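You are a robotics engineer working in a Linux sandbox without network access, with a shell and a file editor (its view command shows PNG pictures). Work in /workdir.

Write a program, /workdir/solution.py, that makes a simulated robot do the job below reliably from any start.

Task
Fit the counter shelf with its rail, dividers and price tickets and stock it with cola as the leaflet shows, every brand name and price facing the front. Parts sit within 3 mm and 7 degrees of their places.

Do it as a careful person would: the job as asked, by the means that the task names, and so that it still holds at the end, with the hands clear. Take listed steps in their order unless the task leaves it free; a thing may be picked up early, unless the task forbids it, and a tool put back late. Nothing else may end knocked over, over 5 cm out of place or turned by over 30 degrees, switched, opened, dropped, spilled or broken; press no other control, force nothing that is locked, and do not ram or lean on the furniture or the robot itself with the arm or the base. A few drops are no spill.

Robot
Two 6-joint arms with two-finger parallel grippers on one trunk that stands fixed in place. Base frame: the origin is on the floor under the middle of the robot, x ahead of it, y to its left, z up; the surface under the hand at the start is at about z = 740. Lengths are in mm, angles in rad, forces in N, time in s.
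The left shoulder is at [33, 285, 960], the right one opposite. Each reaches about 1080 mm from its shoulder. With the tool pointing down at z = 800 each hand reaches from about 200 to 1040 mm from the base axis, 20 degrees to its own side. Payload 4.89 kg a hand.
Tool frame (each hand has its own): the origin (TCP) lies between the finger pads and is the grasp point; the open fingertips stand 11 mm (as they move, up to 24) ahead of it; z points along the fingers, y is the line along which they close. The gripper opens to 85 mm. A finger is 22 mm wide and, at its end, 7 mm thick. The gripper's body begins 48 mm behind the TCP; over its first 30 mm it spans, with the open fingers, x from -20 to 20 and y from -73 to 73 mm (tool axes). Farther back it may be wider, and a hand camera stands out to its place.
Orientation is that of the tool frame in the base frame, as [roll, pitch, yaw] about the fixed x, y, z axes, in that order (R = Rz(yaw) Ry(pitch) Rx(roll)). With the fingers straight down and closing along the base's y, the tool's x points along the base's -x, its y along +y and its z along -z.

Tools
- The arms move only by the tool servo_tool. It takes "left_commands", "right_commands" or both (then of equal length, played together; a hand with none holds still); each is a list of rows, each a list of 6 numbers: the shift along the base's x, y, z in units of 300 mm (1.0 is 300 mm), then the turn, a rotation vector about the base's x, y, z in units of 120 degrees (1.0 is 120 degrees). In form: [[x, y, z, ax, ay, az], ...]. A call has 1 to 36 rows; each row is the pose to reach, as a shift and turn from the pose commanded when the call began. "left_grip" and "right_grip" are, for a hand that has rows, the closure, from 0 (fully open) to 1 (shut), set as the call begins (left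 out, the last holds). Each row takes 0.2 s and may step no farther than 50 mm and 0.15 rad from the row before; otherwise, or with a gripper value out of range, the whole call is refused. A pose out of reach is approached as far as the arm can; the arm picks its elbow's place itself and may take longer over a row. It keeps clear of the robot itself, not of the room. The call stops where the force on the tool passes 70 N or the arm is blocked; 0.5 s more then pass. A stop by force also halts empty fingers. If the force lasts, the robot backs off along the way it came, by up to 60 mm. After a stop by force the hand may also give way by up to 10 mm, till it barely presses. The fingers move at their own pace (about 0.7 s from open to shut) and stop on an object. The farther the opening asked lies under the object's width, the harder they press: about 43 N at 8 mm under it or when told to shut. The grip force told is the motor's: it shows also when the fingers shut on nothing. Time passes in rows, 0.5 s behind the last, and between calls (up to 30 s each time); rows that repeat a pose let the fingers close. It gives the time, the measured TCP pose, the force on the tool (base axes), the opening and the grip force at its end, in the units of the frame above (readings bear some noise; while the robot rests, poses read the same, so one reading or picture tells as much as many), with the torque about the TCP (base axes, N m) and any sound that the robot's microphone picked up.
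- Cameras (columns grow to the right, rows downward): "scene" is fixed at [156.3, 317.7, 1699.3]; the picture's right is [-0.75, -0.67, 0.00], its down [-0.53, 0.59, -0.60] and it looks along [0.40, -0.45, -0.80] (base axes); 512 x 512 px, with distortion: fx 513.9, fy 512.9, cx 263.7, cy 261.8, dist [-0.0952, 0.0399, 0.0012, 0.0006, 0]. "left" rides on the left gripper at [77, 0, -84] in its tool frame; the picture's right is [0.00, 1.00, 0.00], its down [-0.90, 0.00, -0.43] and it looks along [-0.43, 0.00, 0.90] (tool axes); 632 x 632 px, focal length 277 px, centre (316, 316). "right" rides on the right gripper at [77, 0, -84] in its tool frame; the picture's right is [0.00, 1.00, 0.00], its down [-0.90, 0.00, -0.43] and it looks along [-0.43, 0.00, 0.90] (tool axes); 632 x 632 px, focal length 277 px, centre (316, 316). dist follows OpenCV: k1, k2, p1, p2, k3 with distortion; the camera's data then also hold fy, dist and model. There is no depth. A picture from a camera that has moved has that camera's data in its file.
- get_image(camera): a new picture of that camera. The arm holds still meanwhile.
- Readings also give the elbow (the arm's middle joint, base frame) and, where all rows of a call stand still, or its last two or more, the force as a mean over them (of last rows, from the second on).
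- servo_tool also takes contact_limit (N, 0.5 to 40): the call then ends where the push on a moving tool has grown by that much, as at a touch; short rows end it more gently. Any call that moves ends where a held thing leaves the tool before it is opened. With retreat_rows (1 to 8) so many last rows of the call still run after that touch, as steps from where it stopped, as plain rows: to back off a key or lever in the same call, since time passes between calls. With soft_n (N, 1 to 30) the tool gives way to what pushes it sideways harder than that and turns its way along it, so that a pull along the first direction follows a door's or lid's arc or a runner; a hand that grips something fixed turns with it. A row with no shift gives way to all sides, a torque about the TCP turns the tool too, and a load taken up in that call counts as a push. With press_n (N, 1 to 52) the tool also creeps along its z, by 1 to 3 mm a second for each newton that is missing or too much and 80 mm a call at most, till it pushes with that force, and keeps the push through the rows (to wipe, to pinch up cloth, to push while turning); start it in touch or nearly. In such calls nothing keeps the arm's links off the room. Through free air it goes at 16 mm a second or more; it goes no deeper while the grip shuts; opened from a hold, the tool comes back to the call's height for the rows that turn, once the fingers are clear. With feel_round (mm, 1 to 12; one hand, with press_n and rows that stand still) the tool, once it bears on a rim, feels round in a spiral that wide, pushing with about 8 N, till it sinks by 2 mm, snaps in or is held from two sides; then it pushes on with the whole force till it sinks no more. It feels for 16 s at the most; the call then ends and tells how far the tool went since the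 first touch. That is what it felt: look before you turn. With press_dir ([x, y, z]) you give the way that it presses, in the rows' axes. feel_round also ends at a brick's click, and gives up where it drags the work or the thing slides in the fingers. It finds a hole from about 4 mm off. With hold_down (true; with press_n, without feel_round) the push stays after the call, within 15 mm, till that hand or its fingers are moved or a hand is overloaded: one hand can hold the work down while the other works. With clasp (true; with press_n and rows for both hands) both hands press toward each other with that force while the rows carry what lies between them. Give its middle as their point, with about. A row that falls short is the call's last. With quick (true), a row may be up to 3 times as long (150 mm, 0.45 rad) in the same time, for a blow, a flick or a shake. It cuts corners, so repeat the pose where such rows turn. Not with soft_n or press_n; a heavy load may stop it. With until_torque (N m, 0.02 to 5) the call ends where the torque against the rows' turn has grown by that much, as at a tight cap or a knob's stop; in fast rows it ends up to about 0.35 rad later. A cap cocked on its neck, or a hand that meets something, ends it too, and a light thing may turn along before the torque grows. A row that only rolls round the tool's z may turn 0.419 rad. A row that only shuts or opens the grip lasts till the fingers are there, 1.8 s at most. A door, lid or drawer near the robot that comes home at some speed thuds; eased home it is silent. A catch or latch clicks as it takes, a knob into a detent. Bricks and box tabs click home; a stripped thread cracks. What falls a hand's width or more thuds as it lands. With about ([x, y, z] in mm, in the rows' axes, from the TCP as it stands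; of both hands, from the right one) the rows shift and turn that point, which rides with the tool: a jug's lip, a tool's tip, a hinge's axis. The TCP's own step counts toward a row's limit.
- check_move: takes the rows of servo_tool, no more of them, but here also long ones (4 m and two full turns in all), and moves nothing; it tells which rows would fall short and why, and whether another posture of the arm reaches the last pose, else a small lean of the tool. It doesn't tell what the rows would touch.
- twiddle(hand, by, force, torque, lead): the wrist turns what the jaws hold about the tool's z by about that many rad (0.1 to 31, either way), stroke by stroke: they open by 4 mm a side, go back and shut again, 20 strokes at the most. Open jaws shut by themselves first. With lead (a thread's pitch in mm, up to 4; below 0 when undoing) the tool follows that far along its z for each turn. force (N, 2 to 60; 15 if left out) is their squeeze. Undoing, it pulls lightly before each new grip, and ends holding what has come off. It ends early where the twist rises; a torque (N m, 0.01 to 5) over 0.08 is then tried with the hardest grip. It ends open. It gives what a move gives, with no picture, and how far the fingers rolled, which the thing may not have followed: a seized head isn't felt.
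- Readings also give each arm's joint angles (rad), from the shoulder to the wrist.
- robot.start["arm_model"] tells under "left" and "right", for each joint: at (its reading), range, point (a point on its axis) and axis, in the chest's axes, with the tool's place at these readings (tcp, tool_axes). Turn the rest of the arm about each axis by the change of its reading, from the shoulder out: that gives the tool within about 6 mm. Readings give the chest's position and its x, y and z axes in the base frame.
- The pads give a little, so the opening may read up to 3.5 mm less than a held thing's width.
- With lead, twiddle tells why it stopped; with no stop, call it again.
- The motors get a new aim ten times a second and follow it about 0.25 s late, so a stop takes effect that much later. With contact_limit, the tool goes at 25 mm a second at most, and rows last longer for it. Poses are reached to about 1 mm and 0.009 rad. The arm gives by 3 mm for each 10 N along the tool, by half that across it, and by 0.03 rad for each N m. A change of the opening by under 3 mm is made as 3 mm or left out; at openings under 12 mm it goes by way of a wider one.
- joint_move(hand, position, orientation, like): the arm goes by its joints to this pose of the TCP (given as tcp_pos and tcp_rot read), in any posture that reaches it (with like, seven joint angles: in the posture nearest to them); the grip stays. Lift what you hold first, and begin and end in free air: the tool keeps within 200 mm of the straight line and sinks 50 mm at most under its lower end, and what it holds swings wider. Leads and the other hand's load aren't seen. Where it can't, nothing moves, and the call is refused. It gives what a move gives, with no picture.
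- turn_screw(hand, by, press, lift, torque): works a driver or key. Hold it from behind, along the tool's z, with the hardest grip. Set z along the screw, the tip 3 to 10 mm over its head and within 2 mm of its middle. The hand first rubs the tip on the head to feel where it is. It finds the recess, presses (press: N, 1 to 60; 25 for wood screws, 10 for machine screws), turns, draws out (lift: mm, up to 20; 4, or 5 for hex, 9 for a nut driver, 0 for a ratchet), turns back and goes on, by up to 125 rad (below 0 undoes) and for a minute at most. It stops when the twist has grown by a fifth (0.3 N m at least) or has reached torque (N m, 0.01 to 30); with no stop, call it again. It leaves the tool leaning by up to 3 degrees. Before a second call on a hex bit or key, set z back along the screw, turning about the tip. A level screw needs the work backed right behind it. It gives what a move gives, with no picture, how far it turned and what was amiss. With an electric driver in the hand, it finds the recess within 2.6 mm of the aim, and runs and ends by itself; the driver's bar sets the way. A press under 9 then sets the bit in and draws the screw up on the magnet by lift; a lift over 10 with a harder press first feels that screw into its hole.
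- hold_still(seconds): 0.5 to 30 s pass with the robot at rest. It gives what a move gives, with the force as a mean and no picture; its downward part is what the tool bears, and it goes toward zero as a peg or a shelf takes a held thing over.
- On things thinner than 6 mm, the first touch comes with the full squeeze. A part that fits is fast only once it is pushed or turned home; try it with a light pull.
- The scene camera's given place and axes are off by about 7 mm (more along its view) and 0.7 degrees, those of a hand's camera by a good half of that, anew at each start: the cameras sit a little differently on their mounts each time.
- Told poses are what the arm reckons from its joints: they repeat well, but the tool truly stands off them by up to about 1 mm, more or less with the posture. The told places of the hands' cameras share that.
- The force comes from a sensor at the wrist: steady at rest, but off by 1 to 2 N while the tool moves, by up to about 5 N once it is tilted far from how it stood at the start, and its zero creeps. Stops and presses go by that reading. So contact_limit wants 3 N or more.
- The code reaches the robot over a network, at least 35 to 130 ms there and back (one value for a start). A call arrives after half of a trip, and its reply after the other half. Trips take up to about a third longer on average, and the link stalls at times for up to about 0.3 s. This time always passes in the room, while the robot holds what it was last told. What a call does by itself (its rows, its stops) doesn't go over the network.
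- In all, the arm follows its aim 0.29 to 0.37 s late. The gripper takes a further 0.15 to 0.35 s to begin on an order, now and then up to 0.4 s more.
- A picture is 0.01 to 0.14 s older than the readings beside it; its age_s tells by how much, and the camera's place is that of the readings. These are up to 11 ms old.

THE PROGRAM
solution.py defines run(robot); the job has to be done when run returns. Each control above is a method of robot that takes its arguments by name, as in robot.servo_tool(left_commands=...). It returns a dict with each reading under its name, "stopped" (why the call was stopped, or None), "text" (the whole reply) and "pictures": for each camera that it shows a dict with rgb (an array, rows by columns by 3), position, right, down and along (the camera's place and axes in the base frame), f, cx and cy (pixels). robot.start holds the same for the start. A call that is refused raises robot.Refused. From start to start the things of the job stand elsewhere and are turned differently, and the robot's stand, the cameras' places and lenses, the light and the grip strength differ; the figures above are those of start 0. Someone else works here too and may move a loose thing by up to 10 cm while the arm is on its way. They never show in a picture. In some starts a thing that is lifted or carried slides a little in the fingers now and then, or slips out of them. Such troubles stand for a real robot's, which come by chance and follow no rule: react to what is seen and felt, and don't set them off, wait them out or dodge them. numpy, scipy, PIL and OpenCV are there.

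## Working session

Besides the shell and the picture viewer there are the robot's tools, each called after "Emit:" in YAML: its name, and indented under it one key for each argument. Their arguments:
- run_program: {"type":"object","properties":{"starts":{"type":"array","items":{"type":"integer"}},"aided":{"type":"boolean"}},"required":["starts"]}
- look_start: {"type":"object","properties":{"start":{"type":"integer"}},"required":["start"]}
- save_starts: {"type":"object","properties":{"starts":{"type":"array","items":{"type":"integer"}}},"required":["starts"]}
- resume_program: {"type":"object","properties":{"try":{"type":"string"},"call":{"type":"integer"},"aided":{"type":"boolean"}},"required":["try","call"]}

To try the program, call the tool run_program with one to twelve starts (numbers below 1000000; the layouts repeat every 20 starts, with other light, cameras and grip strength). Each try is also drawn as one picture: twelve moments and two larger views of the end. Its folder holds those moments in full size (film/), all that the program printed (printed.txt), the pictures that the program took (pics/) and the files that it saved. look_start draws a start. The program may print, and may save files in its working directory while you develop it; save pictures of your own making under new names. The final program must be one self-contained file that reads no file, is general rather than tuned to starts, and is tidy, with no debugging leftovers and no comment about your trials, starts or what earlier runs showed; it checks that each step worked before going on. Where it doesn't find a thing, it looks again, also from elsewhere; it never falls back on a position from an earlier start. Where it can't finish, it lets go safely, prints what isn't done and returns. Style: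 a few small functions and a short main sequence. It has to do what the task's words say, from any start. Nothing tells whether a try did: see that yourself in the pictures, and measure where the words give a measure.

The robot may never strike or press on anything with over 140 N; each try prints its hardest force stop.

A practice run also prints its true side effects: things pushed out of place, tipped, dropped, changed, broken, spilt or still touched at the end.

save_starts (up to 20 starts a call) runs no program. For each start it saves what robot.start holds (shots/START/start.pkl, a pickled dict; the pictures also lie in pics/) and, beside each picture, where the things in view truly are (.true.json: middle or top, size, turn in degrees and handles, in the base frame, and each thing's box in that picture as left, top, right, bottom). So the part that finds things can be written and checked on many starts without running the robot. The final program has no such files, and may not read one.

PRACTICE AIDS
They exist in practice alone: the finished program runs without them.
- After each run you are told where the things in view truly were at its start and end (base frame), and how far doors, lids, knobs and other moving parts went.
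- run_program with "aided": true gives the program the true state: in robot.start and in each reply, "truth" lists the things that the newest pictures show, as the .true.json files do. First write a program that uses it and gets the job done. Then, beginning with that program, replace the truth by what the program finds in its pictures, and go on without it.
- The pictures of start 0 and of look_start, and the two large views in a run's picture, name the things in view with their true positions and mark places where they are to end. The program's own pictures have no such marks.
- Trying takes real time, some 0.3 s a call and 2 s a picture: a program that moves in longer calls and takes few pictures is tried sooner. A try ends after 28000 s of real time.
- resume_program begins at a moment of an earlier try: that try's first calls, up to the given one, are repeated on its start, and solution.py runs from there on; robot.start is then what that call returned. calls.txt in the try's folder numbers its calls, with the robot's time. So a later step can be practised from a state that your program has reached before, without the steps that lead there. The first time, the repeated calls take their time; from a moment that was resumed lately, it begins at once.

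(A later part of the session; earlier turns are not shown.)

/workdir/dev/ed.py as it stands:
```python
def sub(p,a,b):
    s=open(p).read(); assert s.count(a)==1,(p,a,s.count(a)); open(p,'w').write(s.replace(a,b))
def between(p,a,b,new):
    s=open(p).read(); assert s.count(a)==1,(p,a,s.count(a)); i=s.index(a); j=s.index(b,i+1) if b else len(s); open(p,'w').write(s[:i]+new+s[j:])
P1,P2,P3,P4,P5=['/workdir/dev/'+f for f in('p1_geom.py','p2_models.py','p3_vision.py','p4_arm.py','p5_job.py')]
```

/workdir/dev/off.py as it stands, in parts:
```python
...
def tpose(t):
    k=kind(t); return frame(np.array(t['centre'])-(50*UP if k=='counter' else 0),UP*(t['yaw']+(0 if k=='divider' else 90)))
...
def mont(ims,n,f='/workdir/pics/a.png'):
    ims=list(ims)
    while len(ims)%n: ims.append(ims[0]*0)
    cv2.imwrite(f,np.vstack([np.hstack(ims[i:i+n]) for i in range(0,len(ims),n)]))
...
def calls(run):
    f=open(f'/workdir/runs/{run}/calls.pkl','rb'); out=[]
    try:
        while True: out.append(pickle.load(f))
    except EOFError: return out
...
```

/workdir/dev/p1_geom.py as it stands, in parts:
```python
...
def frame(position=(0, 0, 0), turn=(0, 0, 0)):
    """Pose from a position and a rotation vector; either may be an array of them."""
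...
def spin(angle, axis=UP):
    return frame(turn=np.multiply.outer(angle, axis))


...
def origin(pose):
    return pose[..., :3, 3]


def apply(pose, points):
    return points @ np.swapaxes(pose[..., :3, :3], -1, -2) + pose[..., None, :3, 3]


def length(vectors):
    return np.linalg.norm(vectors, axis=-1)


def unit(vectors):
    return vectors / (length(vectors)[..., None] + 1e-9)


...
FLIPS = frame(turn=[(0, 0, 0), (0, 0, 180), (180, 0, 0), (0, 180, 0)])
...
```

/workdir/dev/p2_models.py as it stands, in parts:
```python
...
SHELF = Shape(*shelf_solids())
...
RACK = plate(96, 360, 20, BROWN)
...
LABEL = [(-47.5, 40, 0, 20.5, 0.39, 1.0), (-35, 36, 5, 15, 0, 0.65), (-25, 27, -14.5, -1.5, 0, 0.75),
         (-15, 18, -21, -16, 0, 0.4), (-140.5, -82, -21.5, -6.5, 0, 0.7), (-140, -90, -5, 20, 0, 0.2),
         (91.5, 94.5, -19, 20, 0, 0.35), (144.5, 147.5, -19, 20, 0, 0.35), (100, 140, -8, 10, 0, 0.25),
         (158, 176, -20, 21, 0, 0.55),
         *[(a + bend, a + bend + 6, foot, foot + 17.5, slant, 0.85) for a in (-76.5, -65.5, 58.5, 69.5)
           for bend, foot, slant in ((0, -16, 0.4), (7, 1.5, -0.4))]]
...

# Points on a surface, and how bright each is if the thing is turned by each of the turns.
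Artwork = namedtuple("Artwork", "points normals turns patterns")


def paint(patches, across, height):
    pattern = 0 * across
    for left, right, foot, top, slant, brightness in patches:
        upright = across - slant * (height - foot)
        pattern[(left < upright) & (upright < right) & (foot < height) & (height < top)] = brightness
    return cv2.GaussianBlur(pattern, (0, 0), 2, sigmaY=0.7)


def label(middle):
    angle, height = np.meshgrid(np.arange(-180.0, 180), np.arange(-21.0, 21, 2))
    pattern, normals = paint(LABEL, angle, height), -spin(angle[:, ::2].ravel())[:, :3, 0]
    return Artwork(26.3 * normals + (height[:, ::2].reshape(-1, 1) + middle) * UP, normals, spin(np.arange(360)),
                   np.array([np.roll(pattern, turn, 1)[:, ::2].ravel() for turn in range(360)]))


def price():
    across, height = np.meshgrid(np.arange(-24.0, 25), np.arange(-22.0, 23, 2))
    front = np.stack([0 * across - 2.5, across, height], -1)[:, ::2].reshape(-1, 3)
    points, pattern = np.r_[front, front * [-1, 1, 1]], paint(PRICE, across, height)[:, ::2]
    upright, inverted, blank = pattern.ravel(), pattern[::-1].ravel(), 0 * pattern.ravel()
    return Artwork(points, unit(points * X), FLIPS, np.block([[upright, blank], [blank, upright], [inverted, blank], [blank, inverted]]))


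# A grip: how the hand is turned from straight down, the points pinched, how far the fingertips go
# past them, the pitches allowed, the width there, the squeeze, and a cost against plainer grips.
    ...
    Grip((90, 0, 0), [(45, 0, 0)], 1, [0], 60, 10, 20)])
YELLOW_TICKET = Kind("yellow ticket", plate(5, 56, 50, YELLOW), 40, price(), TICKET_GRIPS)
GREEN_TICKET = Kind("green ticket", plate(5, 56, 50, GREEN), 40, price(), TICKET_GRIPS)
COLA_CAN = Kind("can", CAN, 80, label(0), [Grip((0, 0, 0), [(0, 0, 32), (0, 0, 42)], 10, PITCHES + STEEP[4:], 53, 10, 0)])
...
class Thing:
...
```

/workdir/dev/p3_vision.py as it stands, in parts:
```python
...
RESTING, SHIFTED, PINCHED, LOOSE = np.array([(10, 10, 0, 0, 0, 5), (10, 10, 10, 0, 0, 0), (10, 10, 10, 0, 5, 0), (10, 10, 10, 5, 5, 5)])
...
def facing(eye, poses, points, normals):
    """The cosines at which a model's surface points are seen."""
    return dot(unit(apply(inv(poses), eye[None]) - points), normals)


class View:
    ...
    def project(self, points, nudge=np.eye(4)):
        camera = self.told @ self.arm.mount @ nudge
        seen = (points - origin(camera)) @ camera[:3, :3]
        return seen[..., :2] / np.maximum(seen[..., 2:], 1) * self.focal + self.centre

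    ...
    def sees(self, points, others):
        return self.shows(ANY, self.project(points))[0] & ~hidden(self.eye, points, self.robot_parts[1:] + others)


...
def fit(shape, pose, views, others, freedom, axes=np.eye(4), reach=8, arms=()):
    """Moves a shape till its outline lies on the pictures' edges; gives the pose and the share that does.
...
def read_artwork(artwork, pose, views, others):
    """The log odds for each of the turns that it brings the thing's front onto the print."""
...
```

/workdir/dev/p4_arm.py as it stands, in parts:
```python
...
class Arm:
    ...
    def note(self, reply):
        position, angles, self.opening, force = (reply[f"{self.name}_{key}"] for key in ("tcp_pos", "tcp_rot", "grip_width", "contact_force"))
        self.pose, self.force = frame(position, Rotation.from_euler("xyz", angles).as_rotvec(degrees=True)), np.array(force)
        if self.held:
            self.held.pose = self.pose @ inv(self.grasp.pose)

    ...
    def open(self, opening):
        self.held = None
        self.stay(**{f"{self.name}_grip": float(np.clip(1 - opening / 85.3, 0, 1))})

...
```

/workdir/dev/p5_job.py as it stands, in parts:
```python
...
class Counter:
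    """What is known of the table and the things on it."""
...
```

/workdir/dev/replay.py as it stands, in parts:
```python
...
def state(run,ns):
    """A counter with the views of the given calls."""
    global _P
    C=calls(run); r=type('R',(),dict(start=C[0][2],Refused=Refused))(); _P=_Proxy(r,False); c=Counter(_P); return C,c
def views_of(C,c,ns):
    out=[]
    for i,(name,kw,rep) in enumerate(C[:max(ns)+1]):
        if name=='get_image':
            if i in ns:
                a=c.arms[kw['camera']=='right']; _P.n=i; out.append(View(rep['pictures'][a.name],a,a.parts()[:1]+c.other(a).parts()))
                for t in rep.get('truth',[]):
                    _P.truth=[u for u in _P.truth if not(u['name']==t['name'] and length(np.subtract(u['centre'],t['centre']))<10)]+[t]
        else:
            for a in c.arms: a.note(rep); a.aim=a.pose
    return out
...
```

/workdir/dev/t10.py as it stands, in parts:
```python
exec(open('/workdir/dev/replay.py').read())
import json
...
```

```bash
cd /workdir && cat > dev/t11.py <<'EOF'
exec(open('/workdir/dev/replay.py').read())
ims=[]
for run,lo,hi,mounts in (('013_start1',426,480,[((3.3,3,7.7),(0,0,.3)),((0,2.7,6),(.2,.6,-.2))]),('013_start4',341,393,[((-3.1,3.4,2.2),(.2,.1,.2)),((-.5,3.7,2.3),(.2,0,.2))])):
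    C,c=state(run,None)
    for a,m in zip(c.arms,mounts): a.mount=frame(*m)
    ns=[i for i,x in enumerate(C) if x[0]=='get_image']
    views_of(C,c,[ns[0]]+[[i for i in ns if C[i][1]['camera']=='right'][0]])
    for n in [i for i in ns if lo<=i<=hi]:
        v,=views_of(C,c,[n]); t=[t for t in C[n][2]['truth'] if 'yellow' in t['name']]
        if not t: continue
        pose=tpose(t[0]); A=YELLOW_TICKET.artwork
        cosine=facing(v.eye,pose,A.points,A.normals); seen=cosine>.2; pts=apply(pose,A.points); seen[seen]=v.sees(pts[seen],[])
        if seen.sum()<200: print(n,'unseen',seen.sum()); continue
        red=cv2.remap(v.rgb,v.project(pts[None,seen]).astype(np.float32),None,cv2.INTER_LINEAR)[0,:,0]
        sh=np.linalg.qr(np.c_[cosine[seen]**0,cosine[seen]])[0]; rows=np.vstack([red,A.patterns[:,seen]]); rows=unit(rows-rows@sh@sh.T)
        print(n,seen.sum(),cosine[seen].mean().round(2),length(v.eye-origin(pose)).round(),(rows[1:]@rows[0]).round(2),read_artwork(A,pose,[v],[]).round(1))
        u,w=np.meshgrid(np.arange(34,-34,-.4),np.arange(31,-31,-.4)); px=v.project(apply(pose,np.stack([0*u-2.5,u,w],-1))).astype(np.float32)
        im=cv2.remap(v.raw,px,None,cv2.INTER_CUBIC)[...,::-1].copy(); cv2.putText(im,str(n),(2,12),0,.5,(255,255,255)); ims.append(im)
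mont(ims,9)
EOF
python dev/t11.py
```

```text
429 575 0.65 330.0 [0.49 0.   0.37 0.  ] [ 0.5  0.  -0.4  0. ]
433 575 0.32 330.0 [ 0.   -0.11  0.   -0.14] [ 0.  -0.7  0.  -0.7]
439 575 0.49 329.0 [ 0.    0.03  0.   -0.21] [ 0. -1.  0. -1.]
445 575 0.38 184.0 [0.42 0.   0.3  0.  ] [-0.1  0.  -1.1  0. ]
455 575 0.85 330.0 [0.57 0.   0.34 0.  ] [ 1.7  0.  -0.7  0. ]
456 554 0.56 123.0 [0.48 0.   0.34 0.  ] [ 1.1  0.  -1.3  0. ]
461 575 0.81 362.0 [0.3  0.   0.24 0.  ] [-0.7  0.  -1.   0. ]
462 575 0.38 185.0 [0.32 0.   0.3  0.  ] [-1.   0.  -1.2  0. ]
469 575 0.68 330.0 [0.32 0.   0.24 0.  ] [-0.7  0.  -1.   0. ]
474 unseen 0
479 unseen 0
344 575 0.65 334.0 [0.49 0.   0.39 0.  ] [ 0.5  0.  -0.3  0. ]
348 575 0.49 333.0 [ 0.   -0.16  0.   -0.21] [ 0. -1.  0. -1.]
354 575 0.47 333.0 [ 0.   -0.09  0.   -0.2 ] [ 0. -1.  0. -1.]
360 575 0.39 188.0 [0.4  0.   0.41 0.  ] [-0.3  0.  -0.1  0. ]
368 575 0.82 333.0 [0.43 0.   0.37 0.  ] [ 0.   0.  -0.5  0. ]
369 557 0.57 127.0 [0.33 0.   0.35 0.  ] [-1.3  0.  -1.1  0. ]
374 575 0.78 366.0 [0.14 0.   0.29 0.  ] [-1.2  0.  -0.8  0. ]
375 575 0.38 188.0 [0.23 0.   0.4  0.  ] [-1.6  0.  -0.2  0. ]
382 575 0.68 335.0 [0.24 0.   0.33 0.  ] [-1.   0.  -0.6  0. ]
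387 unseen 0
392 unseen 1
```

View /workdir/pics/a.png

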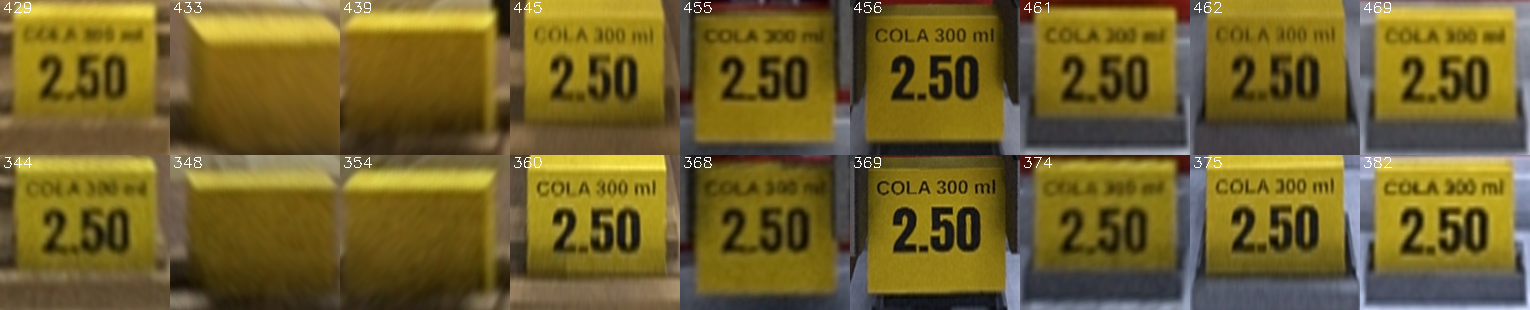

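```bash
cd /workdir && python - <<'EOF'
import sys; sys.path.insert(0,'dev')
from ed import *
between(P2,"def price():","# A grip: how",'''def lettering(text, width, height, weight):
    canvas = cv2.putText(np.zeros((200, 1200), np.uint8), text, (30, 130), cv2.FONT_HERSHEY_SIMPLEX, 4, 255, weight)
    left, top, across, down = cv2.boundingRect(canvas)
    return cv2.resize(canvas[top:top + down, left:left + across], (width, height), interpolation=cv2.INTER_AREA)


def price(size, amount):
    across, height = np.meshgrid(np.arange(25.5, -26, -1), np.arange(22.5, -23, -1))
    front, pattern = np.stack([0 * across - 2.5, across, height], -1).reshape(-1, 3), 0 * across
    pattern[2:8, 1:51] -= lettering(f"COLA {size} ml", 50, 6, 12)
    pattern[14:32, 8:44] -= lettering(amount, 36, 18, 24)
    upright, blank = cv2.GaussianBlur(pattern, (0, 0), 1).ravel(), np.zeros(len(front))
    points, inverted = np.r_[front, front * [-1, -1, 1]], upright[::-1]
    return Artwork(points, unit(points * X), FLIPS, np.block([[upright, blank], [blank, upright], [inverted, blank], [blank, inverted]]))


''')
between(P2,"def paint(","def label","")
sub(P2,"""    pattern, normals = paint(LABEL, angle, height), -spin(angle[:, ::2].ravel())[:, :3, 0]
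""","""    pattern = 0 * angle
    for left, right, foot, top, slant, brightness in LABEL:
        upright = angle - slant * (height - foot)
        pattern[(left < upright) & (upright < right) & (foot < height) & (height < top)] = brightness
    pattern, normals = cv2.GaussianBlur(pattern, (0, 0), 2, sigmaY=0.7), -spin(angle[:, ::2].ravel())[:, :3, 0]
""")
between(P2,"PRICE = ","\n# Points on a surface","")
sub(P2,"YELLOW), 40, price(),","YELLOW), 40, price(300, \"2.50\"),")
sub(P2,"GREEN), 40, price(),","GREEN), 40, price(250, \"2.00\"),")
s=open('dev/t11.py').read()
s=s.replace("pose=tpose(t[0]);","O=[Thing(RACK,tpose(u)@frame((0,0,0))) for u in C[0][2]['truth']+C[n][2]['truth'] if 'slotted' in u['name']][:1]+[Thing(SHELF,tpose(u)) for u in C[n][2]['truth'] if 'counter' in u['name']]; pose=fit(YELLOW_TICKET.shape,tpose(t[0]),[v],O,RESTING*.05)[0];").replace("pts[seen],[])","pts[seen],O)").replace("[v],[])","[v],O)")
s=s.replace("mont(ims,9)","p=YELLOW_TICKET.artwork.patterns[0][:46*52].reshape(46,52); p=cv2.resize(np.pad(255+p,8,constant_values=255),ims[0].shape[1::-1]).astype(np.uint8); ims=[ims[5],ims[14],np.dstack([p]*3)]; mont([cv2.resize(i,None,fx=2.5,fy=2.5) for i in ims],3)")
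open('dev/t11.py','w').write(s)
EOF
python dev/t11.py
```

```text
429 1820 0.66 329.0 [0.82 0.   0.52 0.  ] [20.9  0.   2.4  0. ]
433 1820 0.32 330.0 [0.   0.15 0.   0.16] [ 0.  -1.9  0.  -1.9]
439 1820 0.5 329.0 [0.   0.04 0.   0.11] [ 0.  -3.3  0.  -3.1]
445 1820 0.39 184.0 [0.83 0.   0.43 0.  ] [33.4  0.   0.2  0. ]
455 2392 0.85 329.0 [0.87 0.   0.52 0.  ] [44.7  0.   4.3  0. ]
456 2263 0.56 123.0 [0.84 0.   0.5  0.  ] [63.3  0.   5.4  0. ]
461 1820 0.81 362.0 [0.89 0.   0.52 0.  ] [31.3  0.   2.6  0. ]
462 1820 0.39 185.0 [0.84 0.   0.49 0.  ] [35.4  0.   2.5  0. ]
469 1820 0.69 330.0 [0.87 0.   0.47 0.  ] [29.   0.   1.1  0. ]
474 unseen 0
479 unseen 0
344 1820 0.66 334.0 [0.88 0.   0.5  0.  ] [28.4  0.   2.   0. ]
348 1820 0.49 333.0 [0.   0.07 0.   0.07] [ 0.  -3.1  0.  -3.1]
354 1820 0.47 333.0 [0.   0.03 0.   0.11] [ 0.  -3.1  0.  -2.9]
360 1820 0.4 188.0 [0.85 0.   0.47 0.  ] [38.5  0.   1.7  0. ]
368 2361 0.82 333.0 [0.84 0.   0.48 0.  ] [35.   0.   2.2  0. ]
369 2272 0.57 127.0 [0.83 0.   0.47 0.  ] [61.6  0.   2.9  0. ]
374 1820 0.79 366.0 [0.83 0.   0.51 0.  ] [21.   0.   2.2  0. ]
375 1820 0.39 188.0 [0.81 0.   0.46 0.  ] [30.6  0.   1.3  0. ]
382 1820 0.69 335.0 [0.87 0.   0.48 0.  ] [28.1  0.   1.5  0. ]
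387 unseen 0
392 unseen 3
```

View /workdir/pics/a.png

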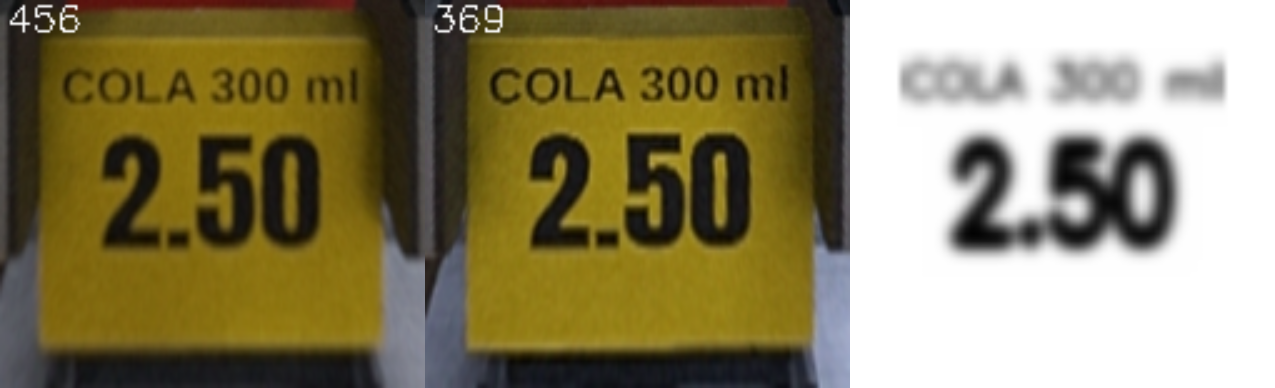

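```bash
cd /workdir && python - <<'EOF'
import sys; sys.path.insert(0,'dev')
from off import *
for run,rng in (('013_start1',[*range(253,265),*range(392,401)]),('013_start4',range(239,247))):
  C=calls(run); c=Counter(type('R',(),dict(start=C[0][2])))
  for i in rng:
    n,kw,r=C[i]
    if n=='servo_tool' and 'left_commands' in kw:
        h='left'; a=c.arms[0]; a.note(r); b=min((t for t in r['truth'] if 'bottle' in t['name']),key=lambda t:length(np.array(t['centre'])-origin(a.pose)))
        print(i,len(kw[h+'_commands']),(np.array(kw[h+'_commands'][-1])*[300,300,300,120,120,120]).round(1),origin(a.pose),'foot',apply(a.pose,np.array([[0,0,198.]]))[0].round(1),'F',a.force,a.opening,b['centre'],bool(r['stopped']))
EOF
```

```text
253 1 [-6.1 -5.2  0.  -0.  -0.   6.1] [ 565.    43.6 1073.8] foot [565.4  45.7 875.8] F [ 0.3  0.  -3.2] 31.2 [565.0, 44.0, 973.0] False
254 1 [  0.   0. -25.   0.   0.   0.] [ 565.4   43.7 1048.2] foot [565.8  45.8 850.2] F [ 0.3  0.3 -2.9] 31.2 [566.0, 44.0, 947.0] False
260 1 [11.7 -0.1  0.  -0.  -0.   1. ] [ 577.3   43.1 1048.6] foot [577.6  45.2 850.6] F [ 0.1  0.1 -3.3] 31.2 [577.0, 44.0, 948.0] False
261 20 [  0.    0.  -58.7  -0.    0.    0. ] [576.6  44.1 989.6] foot [576.9  46.2 791.6] F [ 0.2  0.3 -2.3] 31.2 [577.0, 45.0, 889.0] False
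262 8 [  0.    0.  -23.5  -0.    0.    0. ] [577.6  43.7 968.9] foot [577.9  45.8 770.9] F [-0.1  0.9  3. ] 31.2 [578.0, 45.0, 868.0] False
263 3 [ 0.  0.  0. -0.  0.  0.] [577.6  43.7 968.9] foot [577.9  45.8 770.9] F [0.3 0.3 0.2] 49.2 [578.0, 45.0, 868.0] False
264 4 [ 0.  0. 70. -0.  0.  0.] [ 577.1   44.2 1036.4] foot [577.4  46.3 838.4] F [0.  0.3 0.3] 49.2 [578.0, 45.0, 868.0] False
396 1 [11.1 -0.2  0.   0.   0.  -2.1] [ 516.   128.9 1048.9] foot [515.  129.6 850.9] F [ 0.   0.5 -3. ] 31.2 [516.0, 128.0, 948.0] False
397 20 [  0.    0.  -58.4   0.   -0.   -0. ] [516.  129.2 990.4] foot [515.  129.9 792.4] F [ 0.3  0.2 -2.5] 31.2 [516.0, 129.0, 889.0] False
398 8 [  0.    0.  -23.4   0.   -0.   -0. ] [516.  129.4 968.9] foot [515.  130.5 770.9] F [ 0.3  0.2 -2. ] 31.2 [516.0, 129.0, 868.0] True
399 3 [ 0.  0.  0.  0. -0. -0.] [516.  129.4 969. ] foot [515.  130.5 771. ] F [0.3 0.5 0.9] 49.2 [515.0, 128.0, 868.0] False
400 4 [ 0.  0. 70.  0. -0. -0.] [ 515.7  129.4 1039.5] foot [514.7 130.5 841.5] F [0.  0.1 0.2] 49.2 [515.0, 128.0, 868.0] False
243 1 [11.8  0.4  0.   0.  -0.  -0.9] [ 776.4  179.6 1047.9] foot [776.4 180.3 849.9] F [-1.5  0.2 -3.1] 31.2 [777.0, 181.0, 947.0] False
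244 20 [  0.    0.  -58.4   0.   -0.   -0. ] [777.2 179.4 990.2] foot [777.2 180.1 792.2] F [-1.6  1.  -3. ] 31.2 [777.0, 180.0, 890.0] False
245 8 [  0.    0.  -23.4   0.   -0.   -0. ] [776.8 179.6 968.8] foot [776.8 179.9 770.8] F [-1.6  1.   2.3] 31.2 [777.0, 181.0, 868.0] False
246 3 [ 0.  0.  0.  0. -0. -0.] [776.8 179.7 968.8] foot [776.8 180.  770.8] F [-1.5  0.4 -0.3] 49.1 [777.0, 181.0, 868.0] False
```

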